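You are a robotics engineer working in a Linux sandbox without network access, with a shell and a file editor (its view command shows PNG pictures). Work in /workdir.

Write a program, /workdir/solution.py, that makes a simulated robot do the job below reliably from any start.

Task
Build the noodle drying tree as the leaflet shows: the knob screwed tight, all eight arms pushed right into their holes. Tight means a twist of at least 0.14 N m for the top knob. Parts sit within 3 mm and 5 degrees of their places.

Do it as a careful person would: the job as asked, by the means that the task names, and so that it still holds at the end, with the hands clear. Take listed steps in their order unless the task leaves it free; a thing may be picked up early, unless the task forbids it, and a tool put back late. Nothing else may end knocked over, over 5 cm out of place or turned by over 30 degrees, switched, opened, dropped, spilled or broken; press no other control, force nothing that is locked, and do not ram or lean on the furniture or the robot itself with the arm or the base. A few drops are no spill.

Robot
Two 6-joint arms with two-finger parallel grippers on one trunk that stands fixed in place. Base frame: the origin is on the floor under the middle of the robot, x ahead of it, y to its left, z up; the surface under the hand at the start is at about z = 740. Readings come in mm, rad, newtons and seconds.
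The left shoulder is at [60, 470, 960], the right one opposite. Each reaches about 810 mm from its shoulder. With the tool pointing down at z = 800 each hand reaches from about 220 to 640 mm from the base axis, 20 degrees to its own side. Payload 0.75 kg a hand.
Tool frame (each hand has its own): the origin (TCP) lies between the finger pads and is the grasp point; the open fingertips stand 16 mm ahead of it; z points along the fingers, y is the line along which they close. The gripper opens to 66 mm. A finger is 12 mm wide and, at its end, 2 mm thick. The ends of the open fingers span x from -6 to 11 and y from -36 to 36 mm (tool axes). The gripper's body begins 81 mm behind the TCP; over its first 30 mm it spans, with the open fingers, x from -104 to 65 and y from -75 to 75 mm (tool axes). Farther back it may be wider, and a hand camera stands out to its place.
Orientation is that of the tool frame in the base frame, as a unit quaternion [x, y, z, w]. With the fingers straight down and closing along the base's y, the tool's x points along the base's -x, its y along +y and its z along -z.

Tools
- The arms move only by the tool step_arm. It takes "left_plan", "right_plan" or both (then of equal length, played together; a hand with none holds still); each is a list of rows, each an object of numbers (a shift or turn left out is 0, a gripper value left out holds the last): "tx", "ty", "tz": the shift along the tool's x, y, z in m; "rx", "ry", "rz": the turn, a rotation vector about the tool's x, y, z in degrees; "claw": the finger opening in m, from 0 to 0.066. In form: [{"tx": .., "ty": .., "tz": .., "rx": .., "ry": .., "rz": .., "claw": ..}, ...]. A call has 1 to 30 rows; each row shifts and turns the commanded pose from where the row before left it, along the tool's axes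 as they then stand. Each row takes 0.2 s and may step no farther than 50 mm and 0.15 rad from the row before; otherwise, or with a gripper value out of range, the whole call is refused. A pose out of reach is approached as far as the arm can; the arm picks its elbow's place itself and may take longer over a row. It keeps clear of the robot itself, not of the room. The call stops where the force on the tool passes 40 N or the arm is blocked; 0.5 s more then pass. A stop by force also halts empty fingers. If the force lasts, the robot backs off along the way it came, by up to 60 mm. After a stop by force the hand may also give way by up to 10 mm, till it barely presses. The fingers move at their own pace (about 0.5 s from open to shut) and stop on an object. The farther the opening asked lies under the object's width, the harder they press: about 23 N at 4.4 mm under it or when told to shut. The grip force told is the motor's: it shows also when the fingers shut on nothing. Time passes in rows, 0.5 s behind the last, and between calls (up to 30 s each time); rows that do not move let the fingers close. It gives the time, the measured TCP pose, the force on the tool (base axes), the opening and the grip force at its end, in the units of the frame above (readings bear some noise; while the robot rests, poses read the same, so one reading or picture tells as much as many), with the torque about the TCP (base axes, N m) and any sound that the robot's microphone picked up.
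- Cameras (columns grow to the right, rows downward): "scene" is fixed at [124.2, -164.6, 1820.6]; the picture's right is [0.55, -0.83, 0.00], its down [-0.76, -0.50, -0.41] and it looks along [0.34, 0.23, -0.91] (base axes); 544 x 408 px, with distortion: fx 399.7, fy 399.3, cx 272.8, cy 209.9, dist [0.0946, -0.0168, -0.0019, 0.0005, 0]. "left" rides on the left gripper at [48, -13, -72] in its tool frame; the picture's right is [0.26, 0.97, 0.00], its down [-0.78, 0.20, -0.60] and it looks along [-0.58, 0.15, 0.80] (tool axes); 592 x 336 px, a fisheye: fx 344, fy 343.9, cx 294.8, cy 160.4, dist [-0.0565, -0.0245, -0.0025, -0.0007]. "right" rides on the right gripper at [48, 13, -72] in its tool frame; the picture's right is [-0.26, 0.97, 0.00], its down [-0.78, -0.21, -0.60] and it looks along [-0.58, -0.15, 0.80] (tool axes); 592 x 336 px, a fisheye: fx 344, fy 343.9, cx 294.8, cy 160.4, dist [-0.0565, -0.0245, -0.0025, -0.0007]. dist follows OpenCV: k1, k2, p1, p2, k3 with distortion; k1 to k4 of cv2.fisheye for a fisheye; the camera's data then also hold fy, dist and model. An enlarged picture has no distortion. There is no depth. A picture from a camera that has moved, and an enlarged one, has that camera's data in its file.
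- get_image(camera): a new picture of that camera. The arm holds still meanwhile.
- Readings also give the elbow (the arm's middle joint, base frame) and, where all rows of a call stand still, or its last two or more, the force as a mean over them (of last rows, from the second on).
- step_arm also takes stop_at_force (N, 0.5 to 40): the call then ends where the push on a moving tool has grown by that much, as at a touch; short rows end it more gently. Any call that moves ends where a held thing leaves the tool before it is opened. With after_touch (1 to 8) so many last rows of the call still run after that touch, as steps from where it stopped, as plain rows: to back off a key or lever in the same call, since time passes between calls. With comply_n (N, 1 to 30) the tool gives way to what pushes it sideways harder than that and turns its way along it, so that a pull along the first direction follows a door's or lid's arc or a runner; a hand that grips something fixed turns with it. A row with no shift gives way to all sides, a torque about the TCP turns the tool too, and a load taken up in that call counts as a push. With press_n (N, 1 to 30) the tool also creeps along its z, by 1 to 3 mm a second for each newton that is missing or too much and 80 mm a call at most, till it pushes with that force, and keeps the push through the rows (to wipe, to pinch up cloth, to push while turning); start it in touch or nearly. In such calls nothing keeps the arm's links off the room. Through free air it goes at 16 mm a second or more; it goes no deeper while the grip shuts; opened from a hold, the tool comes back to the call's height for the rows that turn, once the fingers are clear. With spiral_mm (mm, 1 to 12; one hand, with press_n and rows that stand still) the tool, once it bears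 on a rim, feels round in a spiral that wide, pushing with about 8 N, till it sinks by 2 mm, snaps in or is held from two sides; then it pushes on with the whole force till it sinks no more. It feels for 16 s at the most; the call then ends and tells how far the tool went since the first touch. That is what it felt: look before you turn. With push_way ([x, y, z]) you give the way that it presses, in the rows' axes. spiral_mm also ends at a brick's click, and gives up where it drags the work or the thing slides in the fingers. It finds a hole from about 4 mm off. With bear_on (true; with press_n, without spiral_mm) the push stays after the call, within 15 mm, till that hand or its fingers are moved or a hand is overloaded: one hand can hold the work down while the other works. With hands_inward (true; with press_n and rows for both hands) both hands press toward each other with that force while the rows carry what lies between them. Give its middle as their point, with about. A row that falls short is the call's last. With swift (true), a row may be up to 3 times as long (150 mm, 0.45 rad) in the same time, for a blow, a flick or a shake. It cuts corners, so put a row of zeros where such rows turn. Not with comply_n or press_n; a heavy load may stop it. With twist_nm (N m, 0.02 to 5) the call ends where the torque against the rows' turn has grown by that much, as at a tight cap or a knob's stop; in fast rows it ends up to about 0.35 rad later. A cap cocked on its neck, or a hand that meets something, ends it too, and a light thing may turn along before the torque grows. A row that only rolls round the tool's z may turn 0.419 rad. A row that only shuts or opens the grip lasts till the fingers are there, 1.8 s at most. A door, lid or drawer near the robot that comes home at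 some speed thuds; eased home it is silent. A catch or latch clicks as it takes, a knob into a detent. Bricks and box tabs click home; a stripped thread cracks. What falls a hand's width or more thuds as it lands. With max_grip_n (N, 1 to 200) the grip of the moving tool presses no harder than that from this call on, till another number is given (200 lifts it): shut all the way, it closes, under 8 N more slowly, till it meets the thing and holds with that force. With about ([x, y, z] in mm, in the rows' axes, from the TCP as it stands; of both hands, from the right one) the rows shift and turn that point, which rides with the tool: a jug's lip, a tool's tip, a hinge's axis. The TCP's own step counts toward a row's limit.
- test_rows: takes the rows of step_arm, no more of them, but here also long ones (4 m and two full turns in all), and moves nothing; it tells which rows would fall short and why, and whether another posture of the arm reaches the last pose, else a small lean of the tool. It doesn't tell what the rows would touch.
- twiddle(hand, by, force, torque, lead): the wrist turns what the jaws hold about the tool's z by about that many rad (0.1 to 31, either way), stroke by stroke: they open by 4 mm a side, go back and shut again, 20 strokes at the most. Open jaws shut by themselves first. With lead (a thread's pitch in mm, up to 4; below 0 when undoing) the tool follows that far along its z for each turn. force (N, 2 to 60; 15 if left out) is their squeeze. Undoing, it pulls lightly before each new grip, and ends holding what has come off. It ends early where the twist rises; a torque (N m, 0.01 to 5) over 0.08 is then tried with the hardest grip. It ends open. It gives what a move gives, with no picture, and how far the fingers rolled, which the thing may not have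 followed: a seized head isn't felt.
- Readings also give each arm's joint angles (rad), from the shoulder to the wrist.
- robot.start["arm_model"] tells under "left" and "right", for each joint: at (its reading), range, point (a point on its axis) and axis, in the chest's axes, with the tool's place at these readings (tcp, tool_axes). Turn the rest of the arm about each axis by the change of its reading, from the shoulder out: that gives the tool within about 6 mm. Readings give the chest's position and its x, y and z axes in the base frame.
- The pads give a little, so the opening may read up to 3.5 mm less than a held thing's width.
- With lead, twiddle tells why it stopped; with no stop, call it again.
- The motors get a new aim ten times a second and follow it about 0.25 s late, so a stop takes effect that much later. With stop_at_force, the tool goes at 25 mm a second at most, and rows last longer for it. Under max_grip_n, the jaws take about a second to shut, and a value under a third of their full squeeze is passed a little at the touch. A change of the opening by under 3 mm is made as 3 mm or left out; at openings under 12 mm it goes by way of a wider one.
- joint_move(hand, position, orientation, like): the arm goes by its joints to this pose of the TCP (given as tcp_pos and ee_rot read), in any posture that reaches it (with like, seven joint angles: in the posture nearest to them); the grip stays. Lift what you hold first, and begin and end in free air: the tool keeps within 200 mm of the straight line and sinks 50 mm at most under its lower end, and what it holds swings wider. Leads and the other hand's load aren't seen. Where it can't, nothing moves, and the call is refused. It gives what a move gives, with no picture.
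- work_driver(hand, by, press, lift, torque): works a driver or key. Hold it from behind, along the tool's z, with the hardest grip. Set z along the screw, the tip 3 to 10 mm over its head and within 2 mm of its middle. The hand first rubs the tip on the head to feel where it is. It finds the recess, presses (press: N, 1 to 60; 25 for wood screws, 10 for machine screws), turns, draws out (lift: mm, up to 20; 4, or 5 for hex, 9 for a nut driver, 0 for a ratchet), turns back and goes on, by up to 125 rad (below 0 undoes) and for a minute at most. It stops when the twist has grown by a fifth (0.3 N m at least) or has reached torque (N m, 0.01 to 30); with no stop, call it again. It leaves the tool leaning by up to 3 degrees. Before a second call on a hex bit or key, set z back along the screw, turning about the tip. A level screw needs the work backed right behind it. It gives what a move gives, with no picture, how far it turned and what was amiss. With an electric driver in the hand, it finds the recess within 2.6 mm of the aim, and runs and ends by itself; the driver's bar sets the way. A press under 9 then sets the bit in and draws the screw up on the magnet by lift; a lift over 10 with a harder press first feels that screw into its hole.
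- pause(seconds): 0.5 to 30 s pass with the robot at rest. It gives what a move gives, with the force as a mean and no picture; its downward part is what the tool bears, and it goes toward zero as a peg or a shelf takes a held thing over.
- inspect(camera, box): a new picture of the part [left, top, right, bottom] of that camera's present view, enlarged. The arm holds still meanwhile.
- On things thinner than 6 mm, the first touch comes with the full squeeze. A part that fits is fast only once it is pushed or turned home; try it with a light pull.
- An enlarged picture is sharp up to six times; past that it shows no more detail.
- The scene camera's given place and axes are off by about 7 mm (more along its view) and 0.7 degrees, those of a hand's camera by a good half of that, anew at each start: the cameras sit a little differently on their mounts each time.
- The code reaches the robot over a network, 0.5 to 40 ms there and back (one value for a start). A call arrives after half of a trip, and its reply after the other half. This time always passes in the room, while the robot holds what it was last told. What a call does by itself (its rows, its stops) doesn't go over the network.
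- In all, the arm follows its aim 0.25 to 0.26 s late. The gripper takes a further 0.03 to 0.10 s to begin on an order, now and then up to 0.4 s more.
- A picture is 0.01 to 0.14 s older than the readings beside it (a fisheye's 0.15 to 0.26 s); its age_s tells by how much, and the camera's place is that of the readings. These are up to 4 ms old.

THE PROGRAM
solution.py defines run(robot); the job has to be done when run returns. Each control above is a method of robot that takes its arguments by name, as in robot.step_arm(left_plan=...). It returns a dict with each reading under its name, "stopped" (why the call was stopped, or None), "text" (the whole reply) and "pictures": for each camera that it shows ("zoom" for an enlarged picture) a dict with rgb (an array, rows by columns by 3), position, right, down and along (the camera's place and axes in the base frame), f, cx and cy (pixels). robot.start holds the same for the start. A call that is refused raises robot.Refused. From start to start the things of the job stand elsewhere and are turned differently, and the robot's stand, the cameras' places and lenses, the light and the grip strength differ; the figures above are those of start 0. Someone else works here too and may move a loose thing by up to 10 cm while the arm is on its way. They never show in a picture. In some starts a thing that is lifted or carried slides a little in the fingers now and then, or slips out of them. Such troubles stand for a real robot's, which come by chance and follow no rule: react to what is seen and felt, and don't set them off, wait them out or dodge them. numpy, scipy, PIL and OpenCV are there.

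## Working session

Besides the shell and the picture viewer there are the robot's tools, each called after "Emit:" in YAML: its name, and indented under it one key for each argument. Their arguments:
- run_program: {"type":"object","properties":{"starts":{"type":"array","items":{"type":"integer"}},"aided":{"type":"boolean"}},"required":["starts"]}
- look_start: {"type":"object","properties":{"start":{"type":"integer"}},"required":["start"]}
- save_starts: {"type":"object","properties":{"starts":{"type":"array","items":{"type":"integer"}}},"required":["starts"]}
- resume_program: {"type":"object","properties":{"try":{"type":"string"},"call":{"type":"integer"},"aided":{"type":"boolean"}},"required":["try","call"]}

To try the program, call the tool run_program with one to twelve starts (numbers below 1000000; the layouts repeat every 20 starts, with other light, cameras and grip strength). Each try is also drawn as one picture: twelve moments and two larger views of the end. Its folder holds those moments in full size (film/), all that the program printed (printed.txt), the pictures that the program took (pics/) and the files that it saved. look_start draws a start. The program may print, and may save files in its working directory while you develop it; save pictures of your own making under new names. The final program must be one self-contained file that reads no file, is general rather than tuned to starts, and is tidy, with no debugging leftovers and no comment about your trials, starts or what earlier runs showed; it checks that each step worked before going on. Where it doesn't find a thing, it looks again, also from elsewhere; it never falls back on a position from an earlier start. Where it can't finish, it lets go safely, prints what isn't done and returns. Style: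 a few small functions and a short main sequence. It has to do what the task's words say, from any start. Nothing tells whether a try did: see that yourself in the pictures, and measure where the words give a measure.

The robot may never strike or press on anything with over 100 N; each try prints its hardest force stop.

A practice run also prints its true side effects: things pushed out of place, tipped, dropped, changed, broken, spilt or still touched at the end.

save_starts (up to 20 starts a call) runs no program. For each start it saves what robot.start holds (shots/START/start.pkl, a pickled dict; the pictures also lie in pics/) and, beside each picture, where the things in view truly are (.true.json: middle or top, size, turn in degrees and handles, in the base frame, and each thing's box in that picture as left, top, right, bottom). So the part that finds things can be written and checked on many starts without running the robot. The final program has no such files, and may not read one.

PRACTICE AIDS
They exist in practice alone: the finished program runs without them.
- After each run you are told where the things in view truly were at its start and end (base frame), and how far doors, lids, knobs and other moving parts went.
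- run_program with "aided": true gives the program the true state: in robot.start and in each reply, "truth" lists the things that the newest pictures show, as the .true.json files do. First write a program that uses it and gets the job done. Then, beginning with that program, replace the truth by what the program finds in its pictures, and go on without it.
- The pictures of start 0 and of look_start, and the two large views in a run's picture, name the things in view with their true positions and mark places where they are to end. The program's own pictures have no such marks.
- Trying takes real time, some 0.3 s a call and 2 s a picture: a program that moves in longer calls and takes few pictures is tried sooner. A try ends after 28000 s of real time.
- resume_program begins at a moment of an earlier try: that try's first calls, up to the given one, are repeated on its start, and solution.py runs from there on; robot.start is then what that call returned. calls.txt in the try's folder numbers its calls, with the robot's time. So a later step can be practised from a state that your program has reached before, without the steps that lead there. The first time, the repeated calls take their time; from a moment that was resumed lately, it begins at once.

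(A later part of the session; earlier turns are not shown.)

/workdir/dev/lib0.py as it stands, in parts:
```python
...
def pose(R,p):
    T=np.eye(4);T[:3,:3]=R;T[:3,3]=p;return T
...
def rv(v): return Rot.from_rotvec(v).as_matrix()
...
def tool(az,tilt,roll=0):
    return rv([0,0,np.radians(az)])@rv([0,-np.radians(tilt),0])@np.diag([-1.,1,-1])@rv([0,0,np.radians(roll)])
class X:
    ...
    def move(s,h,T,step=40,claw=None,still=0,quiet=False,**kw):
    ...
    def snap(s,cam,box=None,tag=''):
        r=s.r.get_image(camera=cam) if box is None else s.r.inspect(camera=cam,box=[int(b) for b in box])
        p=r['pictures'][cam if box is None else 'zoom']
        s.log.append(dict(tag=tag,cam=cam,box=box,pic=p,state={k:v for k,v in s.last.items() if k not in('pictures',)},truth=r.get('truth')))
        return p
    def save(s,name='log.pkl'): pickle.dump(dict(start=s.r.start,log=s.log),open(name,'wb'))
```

View /tmp/a.png

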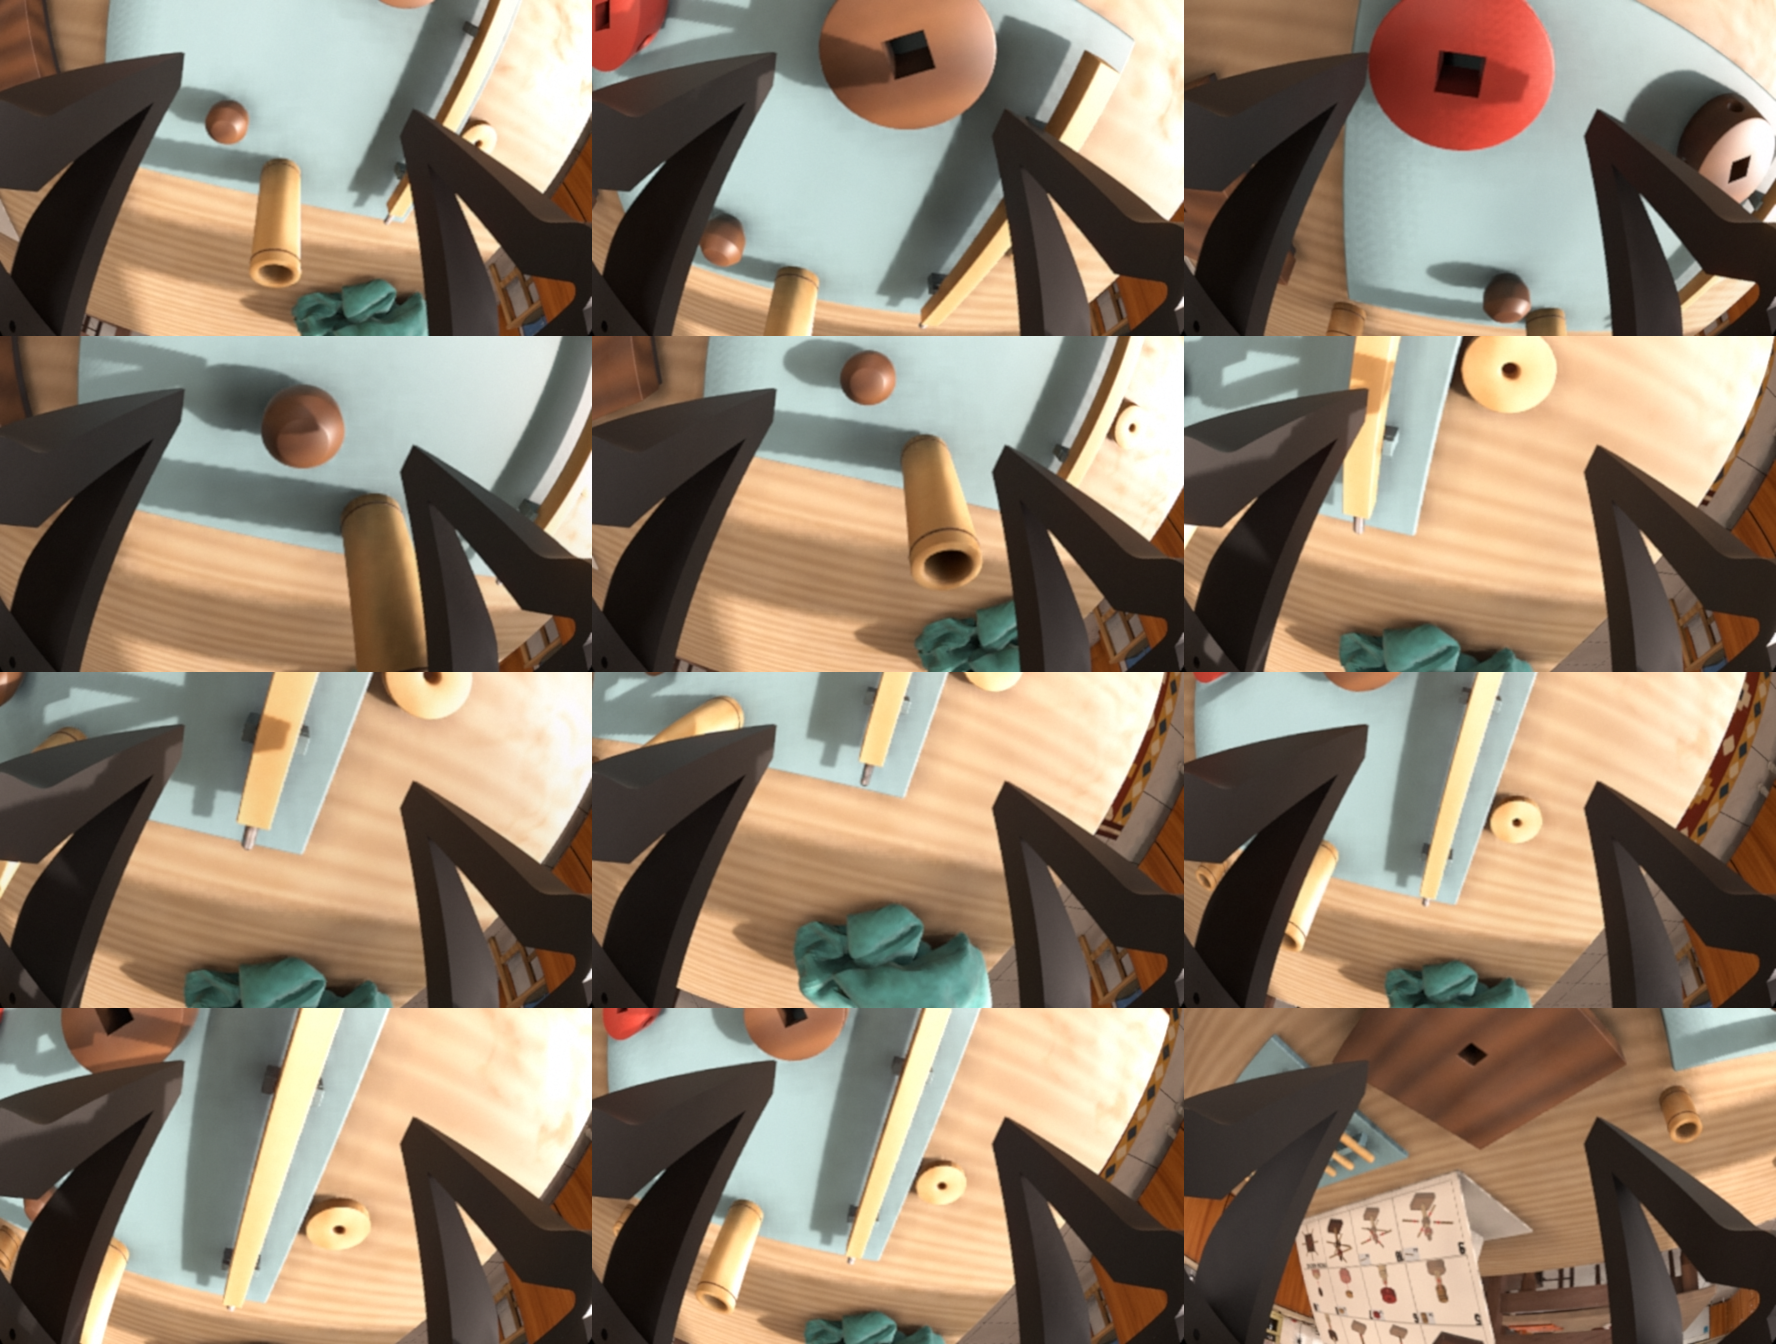

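```bash
cd /workdir; cat > dev/mont.py <<'E'
import cv2,glob,numpy as np,sys
def mont(files,cols=3,out='/tmp/a.png',w=592,label=True):
    im=[]
    for f in files:
        a=cv2.imread(f) if isinstance(f,str) else f
        s=w/a.shape[1]; a=cv2.resize(a,None,fx=s,fy=s,interpolation=cv2.INTER_AREA if s<1 else cv2.INTER_CUBIC)
        if label and isinstance(f,str): cv2.putText(a,f.split('/')[-1][:-4],(4,14),0,0.45,(0,255,255),1)
        im.append(a)
    rows=[]
    for i in range(0,len(im),cols):
        r=im[i:i+cols]; h=max(a.shape[0] for a in r)
        r=[np.pad(a,((0,h-a.shape[0]),(0,w-a.shape[1]),(0,0))) for a in r]
        r+= [np.zeros((h,w,3),np.uint8)]*(cols-len(r)); rows.append(np.hstack(r))
    cv2.imwrite(out,np.vstack(rows))
if __name__=='__main__':
    mont(sys.argv[3:],int(sys.argv[1]),w=int(sys.argv[2]))
E
cat > dev/e2.py <<'E'
def project(p,P):
    X=(np.atleast_2d(P)-p['position'])@np.array([p['right'],p['down'],p['along']]).T
    r=np.hypot(X[:,0],X[:,1]); th=np.arctan2(r,X[:,2]); k=p['dist']
    d=th*(1+k[0]*th**2+k[1]*th**4+k[2]*th**6+k[3]*th**8)/r
    return np.c_[p['f']*X[:,0]*d+p['cx'],p['fy']*X[:,1]*d+p['cy']]
def run(robot):
    x=X(robot)
    def shot(h,P,az,tilt,dist,w=200,roll=0):
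        R=tool(az,tilt,roll); s=1 if h=='left' else -1
        al=R@np.array([-.58,.15*s,.8]); c=R@np.array([48,-13*s,-72])
        T=pose(R,np.array(P)-al*dist-c)
        up=x.cmd[h].copy(); up[2,3]=max(900,up[2,3]); x.move(h,up,quiet=True)
        up=T.copy(); up[2,3]=max(900,up[2,3]); x.move(h,up,quiet=True)
        x.move(h,T); p=x.snap(h); u,v=project(p,P)[0]
        x.snap(h,[u-w/2,v-w*.284,u+w/2,v+w*.284])
    x.move('right',pose(tool(30,0),[350,-300,950]))
    shot('left',[347,398,760],-10,-25,170,260)
    shot('left',[347,259,760],-30,-25,170,260)
    shot('left',[347,259,760],-50,20,230,200)
    shot('left',[487,323,762],-20,25,230,140)
    shot('left',[457,528,744],0,-20,170,200)
    shot('left',[540,475,765],0,-20,170,160)
    shot('left',[534,373,800],-10,20,300,240)
    shot('left',[603,213,760],-25,10,200,170)
    shot('left',[475,81,772],-45,-15,170,140)
    shot('left',[475,81,756],-45,20,300,330)
    x.move('left',pose(tool(-30,0),[350,350,950]))
    shot('right',[420,-200,762],35,-15,170,160)
    shot('right',[420,-200,762],35,25,250,160)
    shot('right',[480,-210,762],35,-15,300,400)
    x.save()
E
cat dev/lib0.py dev/e2.py > solution.py
```

```text
(no output)
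```

Emit:
run_program:
  starts: [4]

```text
start 4: the program ran to its end; ended at 49 s after 67 calls; force stops 0; side effects: none; picture: runs/005_start4/film.png
truly, at the start (base frame, mm): weighted tree base middle [475.0, 81.0, 756.0], turned -72.0 degrees; square post middle [438.0, 475.0, 765.0], turned -90.0 degrees; long sleeve middle [534.0, 373.0, 798.0], turned 19.0 degrees; dark hub middle [347.0, 398.0, 760.0], turned -56.0 degrees; short sleeve middle [603.0, 213.0, 760.0], turned -155.0 degrees; red hub middle [347.0, 259.0, 760.0], turned -84.0 degrees; thick washer middle [457.0, 528.0, 744.0], turned 23.0 degrees; dowel arm middle [478.0, -88.0, 762.0], turned 1.0 degrees; dowel arm middle [479.0, -123.0, 762.0], turned 1.0 degrees; dowel arm middle [479.0, -158.0, 762.0], turned 1.0 degrees; dowel arm middle [480.0, -193.0, 762.0], turned 1.0 degrees; dowel arm middle [481.0, -228.0, 762.0], turned 1.0 degrees; dowel arm middle [481.0, -263.0, 762.0], turned 1.0 degrees; dowel arm middle [482.0, -298.0, 762.0], turned 1.0 degrees; dowel arm middle [482.0, -333.0, 762.0], turned 1.0 degrees; top knob middle [487.0, 323.0, 762.0], turned -6.0 degrees
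truly, at the end (base frame, mm): weighted tree base middle [475.0, 81.0, 756.0], turned -72.0 degrees; square post middle [438.0, 475.0, 765.0], turned -90.0 degrees; long sleeve middle [534.0, 373.0, 798.0], turned 19.0 degrees; dark hub middle [347.0, 398.0, 760.0], turned -56.0 degrees; short sleeve middle [603.0, 213.0, 760.0], turned -155.0 degrees; red hub middle [347.0, 259.0, 760.0], turned -84.0 degrees; dowel arm middle [478.0, -88.0, 762.0], turned 1.0 degrees; dowel arm middle [479.0, -123.0, 762.0], turned 1.0 degrees; dowel arm middle [479.0, -158.0, 762.0], turned 1.0 degrees; dowel arm middle [480.0, -193.0, 762.0], turned 1.0 degrees; dowel arm middle [481.0, -228.0, 762.0], turned 1.0 degrees; dowel arm middle [481.0, -263.0, 762.0], turned 1.0 degrees; dowel arm middle [482.0, -298.0, 762.0], turned 1.0 degrees; dowel arm middle [482.0, -333.0, 762.0], turned 1.0 degrees; top knob middle [487.0, 323.0, 762.0], turned -6.0 degrees; hub board middle [435.0, 360.0, 751.0], turned -90.0 degrees
right t 2.0 cmd [ 350. -300.  950.] err [-0.1  1.3 -5.3] [0.26 0.78 0.02] F [10.8, 7.3, 0.3] gap 66.1 None [] 1.9s
left t 5.0 cmd [326.3  388.96 839.39] err [ 3.6  -1.06  3.31] [-0.24 -0.65  0.17] F [2.4, -0.7, 4.2] gap 66.1 None [] 0.8s
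left t 8.3 cmd [324.46 257.58 839.39] err [ 3.84 -0.88  5.31] [-0.44 -0.73 -0.  ] F [0.8, -2.3, 3.6] gap 66.1 None [] 0.8s
left t 12.2 cmd [254.32 336.   836.04] err [ 3.28 -2.2   5.56] [-0.33 -0.73 -0.47] F [1.4, 0.5, 5.6] gap 66.1 None [] 1.0s
left t 15.8 cmd [362.44 345.46 827.41] err [ 4.56 -1.96  5.39] [-0.33 -0.53 -0.23] F [2.0, -1.0, 5.3] gap 66.1 None [] 0.8s
left t 19.6 cmd [431.34 515.5  821.45] err [ 3.26 -1.3   4.45] [-0.62 -0.42 -0.24] F [1.9, 1.0, 4.5] gap 66.1 None [] 0.7s
left t 22.8 cmd [514.34 462.5  842.45] err [1.66 0.7  7.55] [-0.36 -0.3  -0.05] F [3.1, 0.2, 3.9] gap 66.1 None [] 1.1s
left t 26.2 cmd [355.25 372.02 914.77] err [-0.05  0.98 -3.97] [0.03 0.81 0.32] F [10.5, -3.2, -2.1] gap 66.1 None [] 0.7s
left t 29.8 cmd [521.27 232.35 834.86] err [1.83 0.05 6.74] [-0.21 -0.3   0.05] F [2.1, -1.0, 4.4] gap 66.1 None [] 0.8s
left t 33.3 cmd [443.31  95.01 846.92] err [ 1.19  2.69 -6.62] [0.87 0.18 0.3 ] F [11.4, -10.6, 1.3] gap 66.1 None [] 1.2s
left t 36.9 cmd [328.02 182.72 870.77] err [2.58 1.28 6.33] [-0.02 -0.59 -0.24] F [0.6, -1.2, 5.6] gap 66.1 None [] 0.7s
left t 38.5 cmd [350. 350. 950.] err [-3.2 -1.6 -9.5] [ 0.38  0.97 -0.27] F [-0.2, -0.3, -6.5] gap 66.1 None [] 1.4s
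right t 41.3 cmd [ 386.36 -208.29  836.92] err [4.24 2.89 9.48] [ 0.72 -0.69 -0.09] F [1.8, 2.6, 4.0] gap 66.1 None [] 0.8s
right t 45.2 cmd [ 289.62 -261.38  837.01] err [ 0.68  3.18 10.59] [ 1.3  -0.89 -0.2 ] F [0.5, 1.1, 6.0] gap 66.1 None [] 1.0s
right t 48.7 cmd [ 397.57 -228.66  956.89] err [-1.77  0.06  4.71] [ 0.74 -0.17  0.38] F [-13.4, -8.3, -3.5] gap 66.1 None [] 0.6s
```

```bash
cd /workdir; python3 dev/mont.py 3 592 $(ls runs/005*/pics/*zoom.png)
```

```text
(no output)
```

View /tmp/a.png

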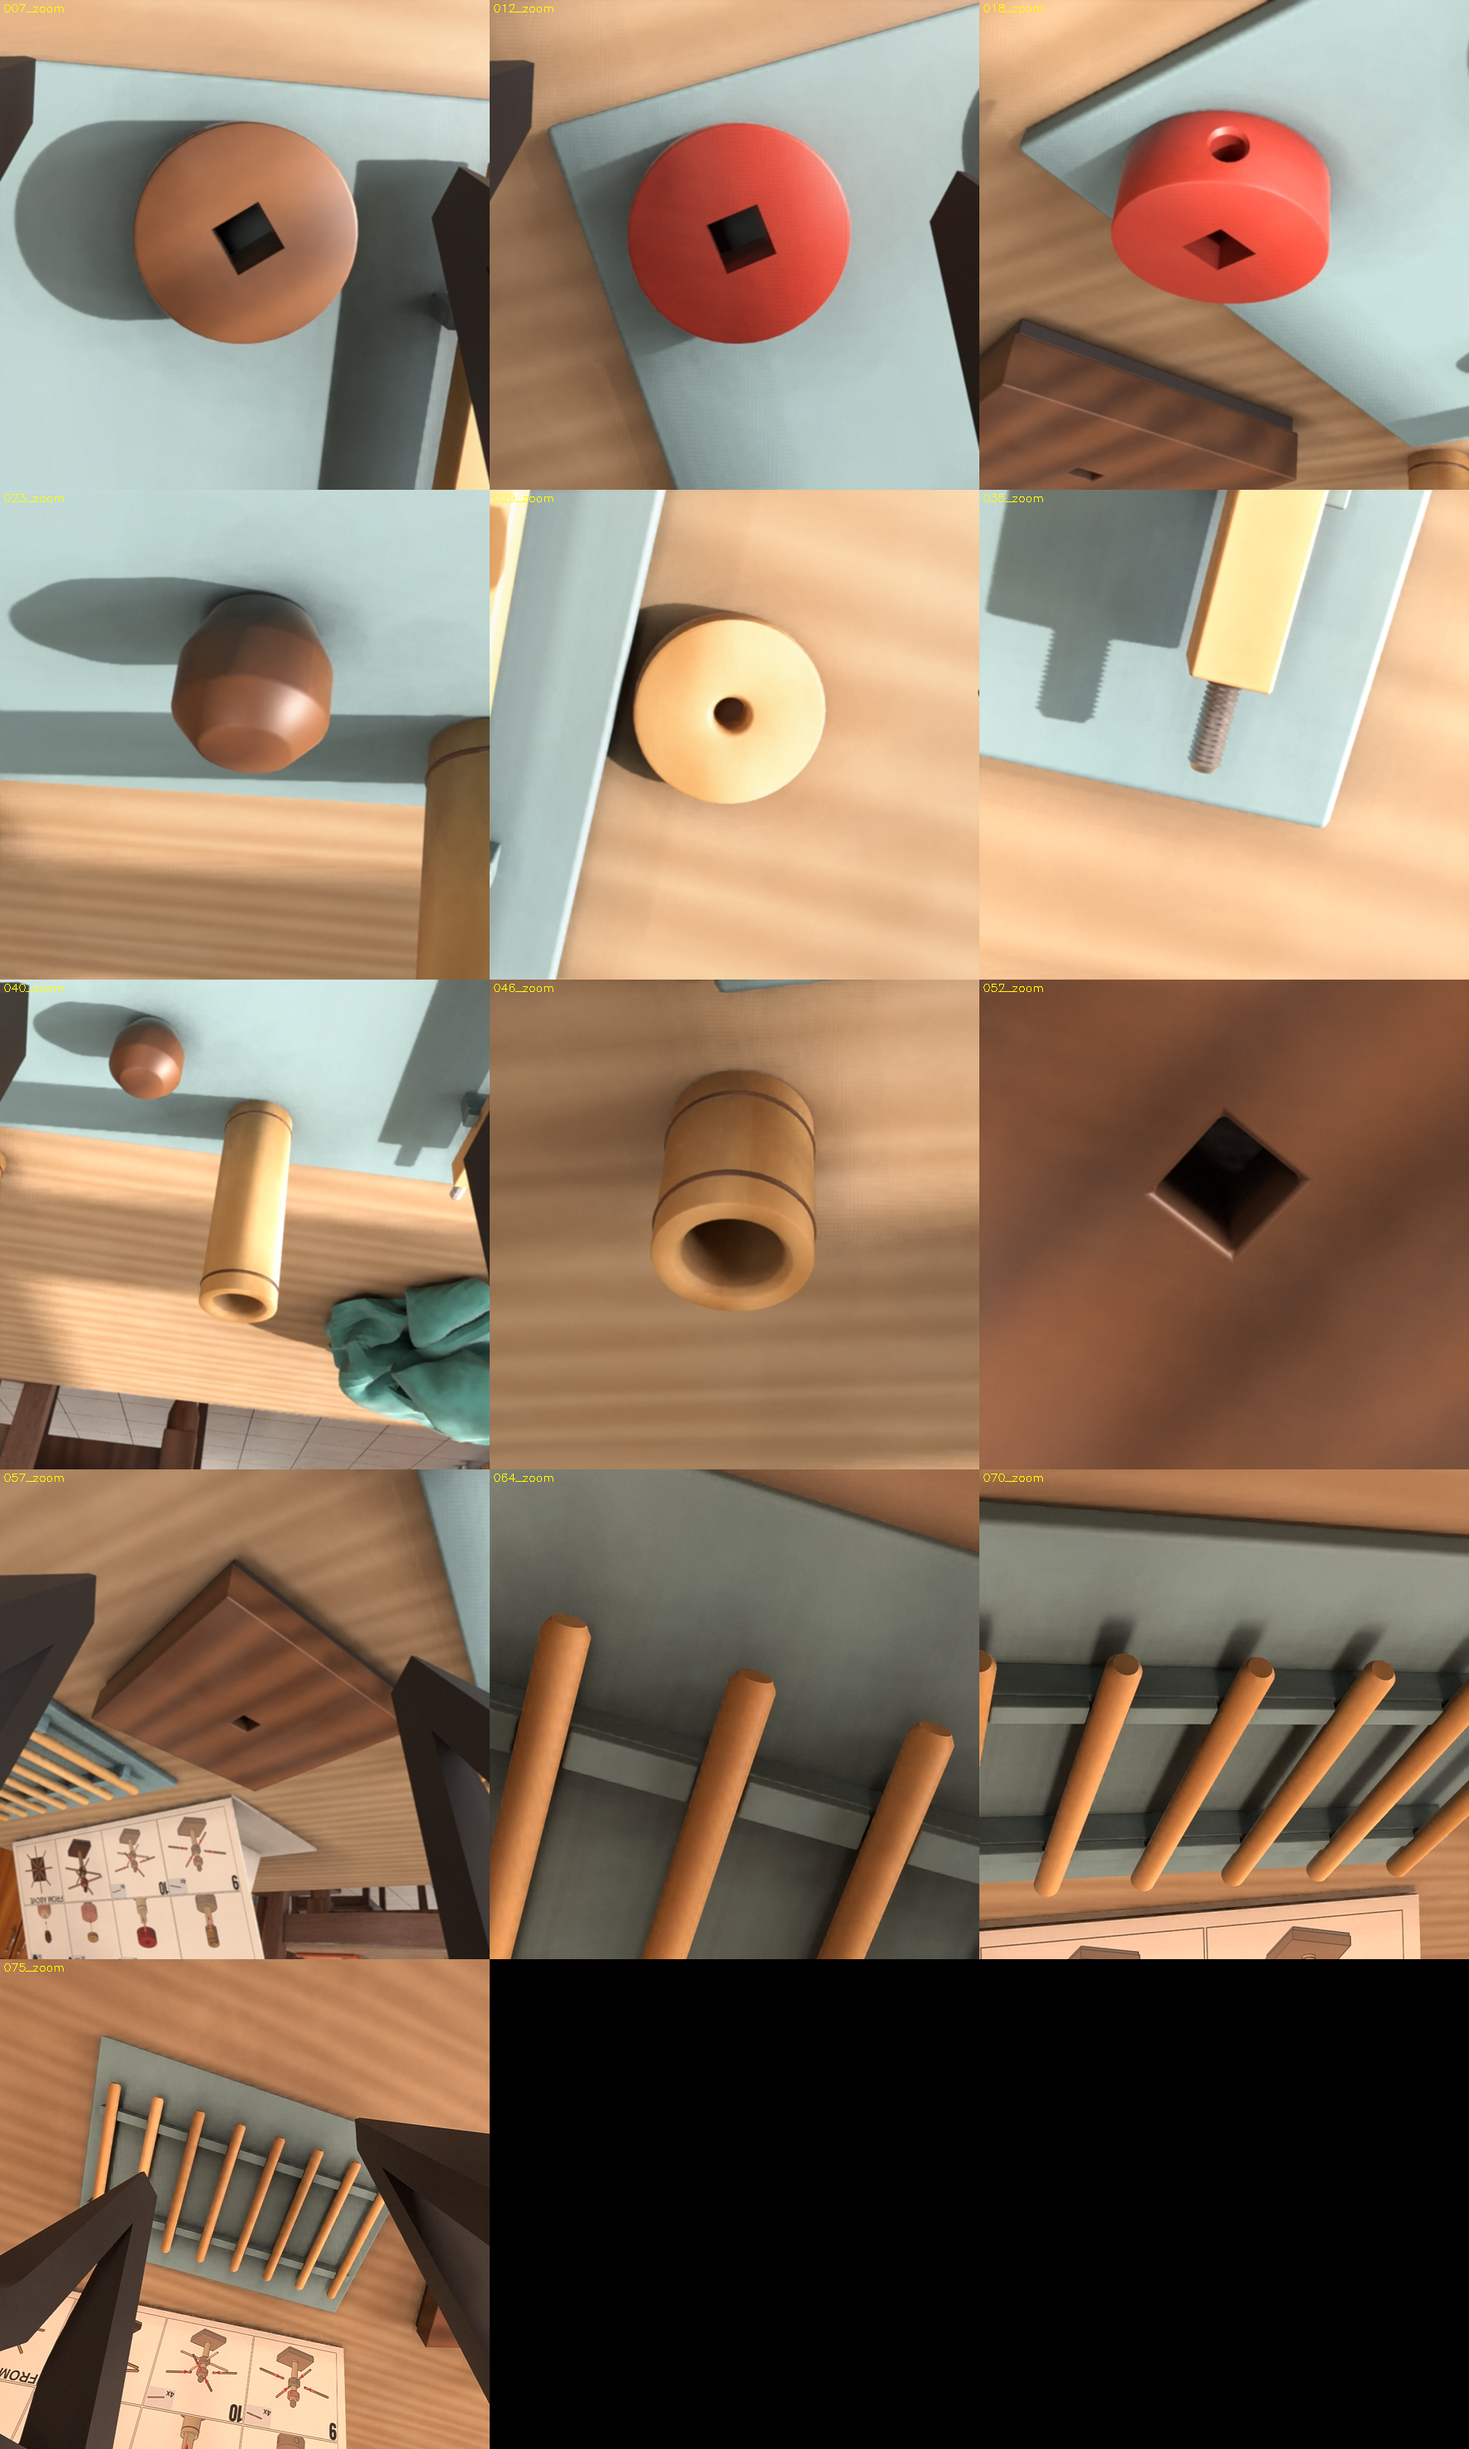

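```bash
cd /workdir; python3 -c "
import pickle,numpy as np
np.set_printoptions(precision=3,suppress=True,linewidth=160)
d=pickle.load(open('runs/004_start4/log.pkl','rb'))
seen={}
for l in d['log']:
    for t in (l['truth'] if isinstance(l['truth'],list) else l['truth']['things']):
        seen.setdefault(t['name'],t)
for t in seen.values(): print(t)
print(type(d['log'][3]['truth']))
d=pickle.load(open('runs/005_start4/log.pkl','rb'))
for l in d['log'][:4]+d['log'][-2:]:
    print(l['box'],{k:v for k,v in l['pic'].items() if k!='rgb'})
import glob,json
names=set()
for f in glob.glob('shots/*/pics/*.true.json'):
    for t in json.load(open(f))['things']: names.add((t['name'],tuple(t['size'])))
print(names)
"
```

```text
{'name': 'weighted tree base', 'centre': [475.0, 81.0, 756.0], 'size': [150.0, 150.0, 32.0], 'yaw': -72.0, 'tilt': 0, 'foot_top_z': [740.0, 772.0]}
{'name': 'square post', 'centre': [438.0, 475.0, 765.0], 'size': [14.0, 14.0, 229.0], 'yaw': -90.0, 'tilt': 90, 'foot_top_z': [758.0, 772.0]}
{'name': 'long sleeve', 'centre': [534.0, 373.0, 798.0], 'size': [32.0, 32.0, 100.0], 'yaw': 19.0, 'tilt': 0, 'foot_top_z': [748.0, 848.0]}
{'name': 'dark hub', 'centre': [347.0, 398.0, 760.0], 'size': [60.0, 60.0, 24.0], 'yaw': -56.0, 'tilt': 0, 'foot_top_z': [748.0, 772.0]}
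{'name': 'short sleeve', 'centre': [603.0, 213.0, 760.0], 'size': [32.0, 32.0, 40.0], 'yaw': -155.0, 'tilt': 0, 'foot_top_z': [740.0, 780.0]}
{'name': 'red hub', 'centre': [347.0, 259.0, 760.0], 'size': [60.0, 60.0, 24.0], 'yaw': -84.0, 'tilt': 0, 'foot_top_z': [748.0, 772.0]}
{'name': 'thick washer', 'centre': [457.0, 528.0, 744.0], 'size': [40.0, 38.0, 9.0], 'yaw': 23.0, 'tilt': 0, 'foot_top_z': [740.0, 749.0]}
{'name': 'dowel arm', 'centre': [478.0, -88.0, 762.0], 'size': [140.0, 9.0, 9.0], 'yaw': 1.0, 'tilt': 0, 'foot_top_z': [758.0, 767.0]}
{'name': 'top knob', 'centre': [487.0, 323.0, 762.0], 'size': [30.0, 29.0, 29.0], 'yaw': -6.0, 'tilt': 0, 'foot_top_z': [748.0, 777.0]}
<class 'list'>
None {'position': array([312.9, 377.5, 927.6]), 'right': array([-0.065,  0.993,  0.103]), 'down': array([0.973, 0.04 , 0.226]), 'along': array([ 0.22 ,  0.115, -0.969]), 'f': 344.0, 'cx': 294.8, 'cy': 160.4, 'fy': 343.9, 'dist': array([-0.057, -0.025, -0.003, -0.001]), 'model': 'fisheye', 'age_s': 0.171}
[np.float64(166.51156567810096), np.float64(78.76754325183562), np.float64(426.51156567810096), np.float64(226.4475432518356)] {'position': array([312.9, 377.5, 927.4]), 'right': array([-0.065,  0.993,  0.103]), 'down': array([0.973, 0.04 , 0.226]), 'along': array([ 0.221,  0.115, -0.969]), 'f': 719.8, 'cx': 292.7, 'cy': 315.6, 'age_s': 0.178}
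None {'position': array([309. , 252.6, 929.5]), 'right': array([0.28 , 0.954, 0.104]), 'down': array([ 0.927, -0.297,  0.227]), 'along': array([ 0.248,  0.033, -0.968]), 'f': 344.0, 'cx': 294.8, 'cy': 160.4, 'fy': 343.9, 'dist': array([-0.057, -0.025, -0.003, -0.001]), 'model': 'fisheye', 'age_s': 0.164}
[np.float64(162.92309037179393), np.float64(76.33010803006441), np.float64(422.92309037179393), np.float64(224.01010803006437)] {'position': array([309. , 252.6, 929.3]), 'right': array([0.28 , 0.954, 0.104]), 'down': array([ 0.927, -0.297,  0.227]), 'along': array([ 0.248,  0.033, -0.968]), 'f': 719.0, 'cx': 303.0, 'cy': 320.4, 'age_s': 0.171}
None {'position': array([ 366. , -235. , 1043.7]), 'right': array([-0.357,  0.932, -0.057]), 'down': array([0.854, 0.351, 0.384]), 'along': array([ 0.378,  0.088, -0.922]), 'f': 344.0, 'cx': 294.8, 'cy': 160.4, 'fy': 343.9, 'dist': array([-0.057, -0.025, -0.003, -0.001]), 'model': 'fisheye', 'age_s': 0.204}
[np.float64(93.27290121694756), np.float64(44.573445515848846), np.float64(493.27290121694756), np.float64(271.77344551584883)] {'position': array([ 366. , -235. , 1043.7]), 'right': array([-0.357,  0.932, -0.057]), 'down': array([0.854, 0.351, 0.384]), 'along': array([ 0.378,  0.088, -0.922]), 'f': 409.8, 'cx': 299.6, 'cy': 300.7, 'age_s': 0.22}
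{('dark hub', (60.0, 60.0, 24.0)), ('weighted tree base', (150.0, 150.0, 32.0)), ('red hub', (60.0, 60.0, 24.0)), ('top knob', (30.0, 29.0, 29.0)), ('thick washer', (40.0, 38.0, 9.0)), ('long sleeve', (32.0, 32.0, 100.0)), ('short sleeve', (32.0, 32.0, 40.0)), ('dowel arm', (140.0, 9.0, 9.0)), ('square post', (14.0, 14.0, 229.0))}
```

```bash
cd /workdir; cat > dev/e3.py <<'E'
def run(robot):
    x=X(robot)
    rng=np.random.default_rng(5)
    x.move('right',pose(tool(-30,0),[330,-640,1000]),quiet=True)
    x.move('left',pose(tool(30,0),[330,640,1000]),quiet=True)
    x.snap('scene')
    p=x.log[-1]['pic']
    def pj(P):
        Xc=(np.array(P)-p['position'])@np.array([p['right'],p['down'],p['along']]).T
        return p['f']*Xc[:2]/Xc[2]+[p['cx'],p['cy']]
    for P in ([450,330,748],[470,30,748],[470,-250,748]):
        u,v=pj(P); w=190*p['f']/400
        x.snap('scene',[max(0,u-w/2),max(0,v-w*.375),min(544,u+w/2),min(408,v+w*.375)])
    for h,s in (('left',1),('right',-1)):
        for g in (66,45,25,10,0):
            x.move(h,pose(tool(0,0),[350,s*470,950]),claw=g,still=4,quiet=True); x.snap(h,tag='gap')
        x.move(h,x.cmd[h],claw=66,still=2,quiet=True)
        n=0
        while n<26:
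            P=np.array([rng.uniform(400,520),(rng.uniform(0,380) if s>0 else rng.uniform(-330,80)),750])
            az0=np.degrees(np.arctan2(P[1]-s*470,P[0]-60))
            az=az0+rng.uniform(-45,45); tilt=rng.uniform(-25,30); roll=rng.choice([0,rng.uniform(-70,70)])
            R=tool(az,tilt,roll); al=R@np.array([-.58,.15*s,.8]); c=R@np.array([48,-13*s,-72])
            T=pose(R,P-al*rng.uniform(260,420)-c)
            W=T[:3,3]-200*R[:,2]; d=W-[60,s*470,960]
            if T[2,3]<900 or np.linalg.norm(d)>585 or np.hypot(*d[:2])<170 or d[0]<30: continue
            n+=1
            x.move(h,T,quiet=True,still=1); x.snap(h,tag='cal')
            if n%4==0:
                for sg in (1,-1):
                    T2=T@pose(rv(sg*np.array([.06,.06,.06])),[0,0,0]); T2[:3,3]+=sg*np.array([10,10,10])
                    x.move(h,T2,quiet=True); x.move(h,T,quiet=True,still=1); x.snap(h,tag='rep')
        x.move(h,pose(tool(30*s,0),[330,s*640,1000]),quiet=True)
    x.save()
E
cat dev/lib0.py dev/e3.py > solution.py
```

```text
(no output)
```

Emit:
run_program:
  starts: [4,13,5]
  aided: true

```text
start 4: the program ran to its end; ended at 191 s after 206 calls; force stops 0; side effects: none; picture: runs/006_start4/film.png
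truly, at the start (base frame, mm): weighted tree base middle [475.0, 81.0, 756.0], turned -72.0 degrees; square post middle [438.0, 475.0, 765.0], turned -90.0 degrees; long sleeve middle [534.0, 373.0, 798.0], turned 19.0 degrees; dark hub middle [347.0, 398.0, 760.0], turned -56.0 degrees; short sleeve middle [603.0, 213.0, 760.0], turned -155.0 degrees; red hub middle [347.0, 259.0, 760.0], turned -84.0 degrees; thick washer middle [457.0, 528.0, 744.0], turned 23.0 degrees; dowel arm middle [478.0, -88.0, 762.0], turned 1.0 degrees; dowel arm middle [479.0, -123.0, 762.0], turned 1.0 degrees; dowel arm middle [479.0, -158.0, 762.0], turned 1.0 degrees; dowel arm middle [480.0, -193.0, 762.0], turned 1.0 degrees; dowel arm middle [481.0, -228.0, 762.0], turned 1.0 degrees; dowel arm middle [481.0, -263.0, 762.0], turned 1.0 degrees; dowel arm middle [482.0, -298.0, 762.0], turned 1.0 degrees; dowel arm middle [482.0, -333.0, 762.0], turned 1.0 degrees; top knob middle [487.0, 323.0, 762.0], turned -6.0 degrees
truly, at the end (base frame, mm): weighted tree base middle [475.0, 81.0, 756.0], turned -72.0 degrees; square post middle [438.0, 475.0, 765.0], turned -90.0 degrees; long sleeve middle [534.0, 373.0, 798.0], turned 19.0 degrees; dark hub middle [347.0, 398.0, 760.0], turned -56.0 degrees; short sleeve middle [603.0, 213.0, 760.0], turned -155.0 degrees; red hub middle [347.0, 259.0, 760.0], turned -84.0 degrees; thick washer middle [457.0, 528.0, 744.0], turned 23.0 degrees; dowel arm middle [478.0, -88.0, 762.0], turned 1.0 degrees; dowel arm middle [479.0, -123.0, 762.0], turned 1.0 degrees; dowel arm middle [479.0, -158.0, 762.0], turned 1.0 degrees; dowel arm middle [480.0, -193.0, 762.0], turned 1.0 degrees; dowel arm middle [481.0, -228.0, 762.0], turned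 1.0 degrees; dowel arm middle [481.0, -263.0, 762.0], turned 1.0 degrees; dowel arm middle [482.0, -298.0, 762.0], turned 1.0 degrees; dowel arm middle [482.0, -333.0, 762.0], turned 1.0 degrees; top knob middle [487.0, 323.0, 762.0], turned -6.0 degrees

start 13: the program ran to its end; ended at 186 s after 206 calls; force stops 0; side effects: none; picture: runs/006_start13/film.png
truly, at the start (base frame, mm): weighted tree base middle [497.0, 37.0, 756.0], turned 91.0 degrees; square post middle [500.0, 427.0, 765.0], turned -90.0 degrees; long sleeve middle [613.0, 327.0, 798.0], turned -35.0 degrees; dark hub middle [370.0, 340.0, 760.0], turned -125.0 degrees; short sleeve middle [568.0, 243.0, 768.0], turned 93.0 degrees; red hub middle [404.0, 171.0, 760.0], turned -166.0 degrees; thick washer middle [526.0, 306.0, 752.0], turned 113.0 degrees; dowel arm middle [447.0, -129.0, 762.0], turned -10.0 degrees; dowel arm middle [441.0, -164.0, 762.0], turned -10.0 degrees; dowel arm middle [435.0, -198.0, 762.0], turned -10.0 degrees; dowel arm middle [429.0, -233.0, 762.0], turned -10.0 degrees; dowel arm middle [423.0, -267.0, 762.0], turned -10.0 degrees; dowel arm middle [417.0, -302.0, 762.0], turned -10.0 degrees; dowel arm middle [411.0, -336.0, 762.0], turned -10.0 degrees; dowel arm middle [405.0, -371.0, 762.0], turned -10.0 degrees; top knob middle [519.0, 189.0, 762.0], turned -77.0 degrees
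truly, at the end (base frame, mm): weighted tree base middle [497.0, 37.0, 756.0], turned 91.0 degrees; square post middle [500.0, 427.0, 765.0], turned -90.0 degrees; long sleeve middle [613.0, 327.0, 798.0], turned -35.0 degrees; dark hub middle [370.0, 340.0, 760.0], turned -125.0 degrees; short sleeve middle [568.0, 243.0, 768.0], turned 93.0 degrees; red hub middle [404.0, 171.0, 760.0], turned -166.0 degrees; thick washer middle [526.0, 306.0, 752.0], turned 113.0 degrees; dowel arm middle [447.0, -129.0, 762.0], turned -10.0 degrees; dowel arm middle [441.0, -164.0, 762.0], turned -10.0 degrees; dowel arm middle [435.0, -198.0, 762.0], turned -10.0 degrees; dowel arm middle [429.0, -233.0, 762.0], turned -10.0 degrees; dowel arm middle [423.0, -267.0, 762.0], turned -10.0 degrees; dowel arm middle [417.0, -302.0, 762.0], turned -10.0 degrees; dowel arm middle [411.0, -336.0, 762.0], turned -10.0 degrees; dowel arm middle [405.0, -371.0, 762.0], turned -10.0 degrees; top knob middle [519.0, 189.0, 762.0], turned -77.0 degrees

start 5: the program ran to its end; ended at 185 s after 206 calls; force stops 0; side effects: none; picture: runs/006_start5/film.png
truly, at the start (base frame, mm): weighted tree base middle [491.0, -72.0, 756.0], turned -112.0 degrees; square post middle [489.0, 333.0, 765.0], turned -96.0 degrees; long sleeve middle [563.0, 236.0, 798.0], turned 134.0 degrees; dark hub middle [361.0, 263.0, 760.0], turned 1.0 degrees; short sleeve middle [704.0, 217.0, 760.0], turned -168.0 degrees; red hub middle [506.0, 151.0, 760.0], turned 5.0 degrees; thick washer middle [483.0, 243.0, 752.0], turned -96.0 degrees; dowel arm middle [508.0, -219.0, 762.0], turned 1.0 degrees; dowel arm middle [509.0, -254.0, 762.0], turned 1.0 degrees; dowel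 arm middle [510.0, -289.0, 762.0], turned 1.0 degrees; dowel arm middle [511.0, -324.0, 762.0], turned 1.0 degrees; dowel arm middle [512.0, -359.0, 762.0], turned 1.0 degrees; dowel arm middle [513.0, -394.0, 762.0], turned 1.0 degrees; dowel arm middle [514.0, -429.0, 762.0], turned 1.0 degrees; dowel arm middle [514.0, -464.0, 762.0], turned 1.0 degrees; top knob middle [474.0, 75.0, 762.0], turned 83.0 degrees
truly, at the end (base frame, mm): weighted tree base middle [491.0, -72.0, 756.0], turned -112.0 degrees; square post middle [489.0, 333.0, 765.0], turned -96.0 degrees; long sleeve middle [563.0, 236.0, 798.0], turned 134.0 degrees; dark hub middle [361.0, 263.0, 760.0], turned 1.0 degrees; short sleeve middle [704.0, 217.0, 760.0], turned -168.0 degrees; red hub middle [506.0, 151.0, 760.0], turned 5.0 degrees; thick washer middle [483.0, 243.0, 752.0], turned -96.0 degrees; dowel arm middle [508.0, -219.0, 762.0], turned 1.0 degrees; dowel arm middle [509.0, -254.0, 762.0], turned 1.0 degrees; dowel arm middle [510.0, -289.0, 762.0], turned 1.0 degrees; dowel arm middle [511.0, -324.0, 762.0], turned 1.0 degrees; dowel arm middle [512.0, -359.0, 762.0], turned 1.0 degrees; dowel arm middle [513.0, -394.0, 762.0], turned 1.0 degrees; dowel arm middle [514.0, -429.0, 762.0], turned 1.0 degrees; dowel arm middle [514.0, -464.0, 762.0], turned 1.0 degrees; top knob middle [474.0, 75.0, 762.0], turned 83.0 degrees
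```

```bash
cd /workdir; ls runs; du -sh runs; df -h /workdir | tail -1
```

```text
002_start1
003_start4
004_start4
005_start4
006_start13
006_start4
006_start5
325M	runs
/dev/vda        252G  1.7G   80G   3% /
```

```bash
cd /workdir; ls runs/006_start4/pics | grep png | head -12; python3 - <<'E'
import sys; sys.path.insert(0,'dev')
from mont import mont
import pickle
ims=[]
for s in (4,13):
    d=pickle.load(open(f'runs/006_start{s}/log.pkl','rb'))
    ims+=[d['log'][i]['pic']['rgb'][:,:,::-1].copy() for i in (0,1,3)]
    print([ {k:v for k,v in d['log'][i]['pic'].items() if k in('f','cx','cy','along')} for i in (0,1,3)])
mont(ims,3,w=544)
E
```

```text
000_left.png
000_right.png
000_scene.png
004_scene.png
005_zoom.png
006_zoom.png
007_zoom.png
009_left.png
011_left.png
014_left.png
016_left.png
018_left.png
[{'along': array([ 0.2508,  0.0322, -0.9675]), 'f': 486.9, 'cx': 272.8, 'cy': 209.9}, {'along': array([ 0.2508,  0.0322, -0.9675]), 'f': 1156.5, 'cx': 548.7, 'cy': 266.7}, {'along': array([ 0.2508,  0.0322, -0.9675]), 'f': 1154.9, 'cx': 1.8, 'cy': 217.2}]
[{'along': array([ 0.2783,  0.1332, -0.9512]), 'f': 451.4, 'cx': 272.8, 'cy': 209.9}, {'along': array([ 0.2783,  0.1332, -0.9512]), 'f': 1162.2, 'cx': 565.3, 'cy': 321.6}, {'along': array([ 0.2783,  0.1332, -0.9512]), 'f': 1152.2, 'cx': 43.6, 'cy': 101.7}]
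```

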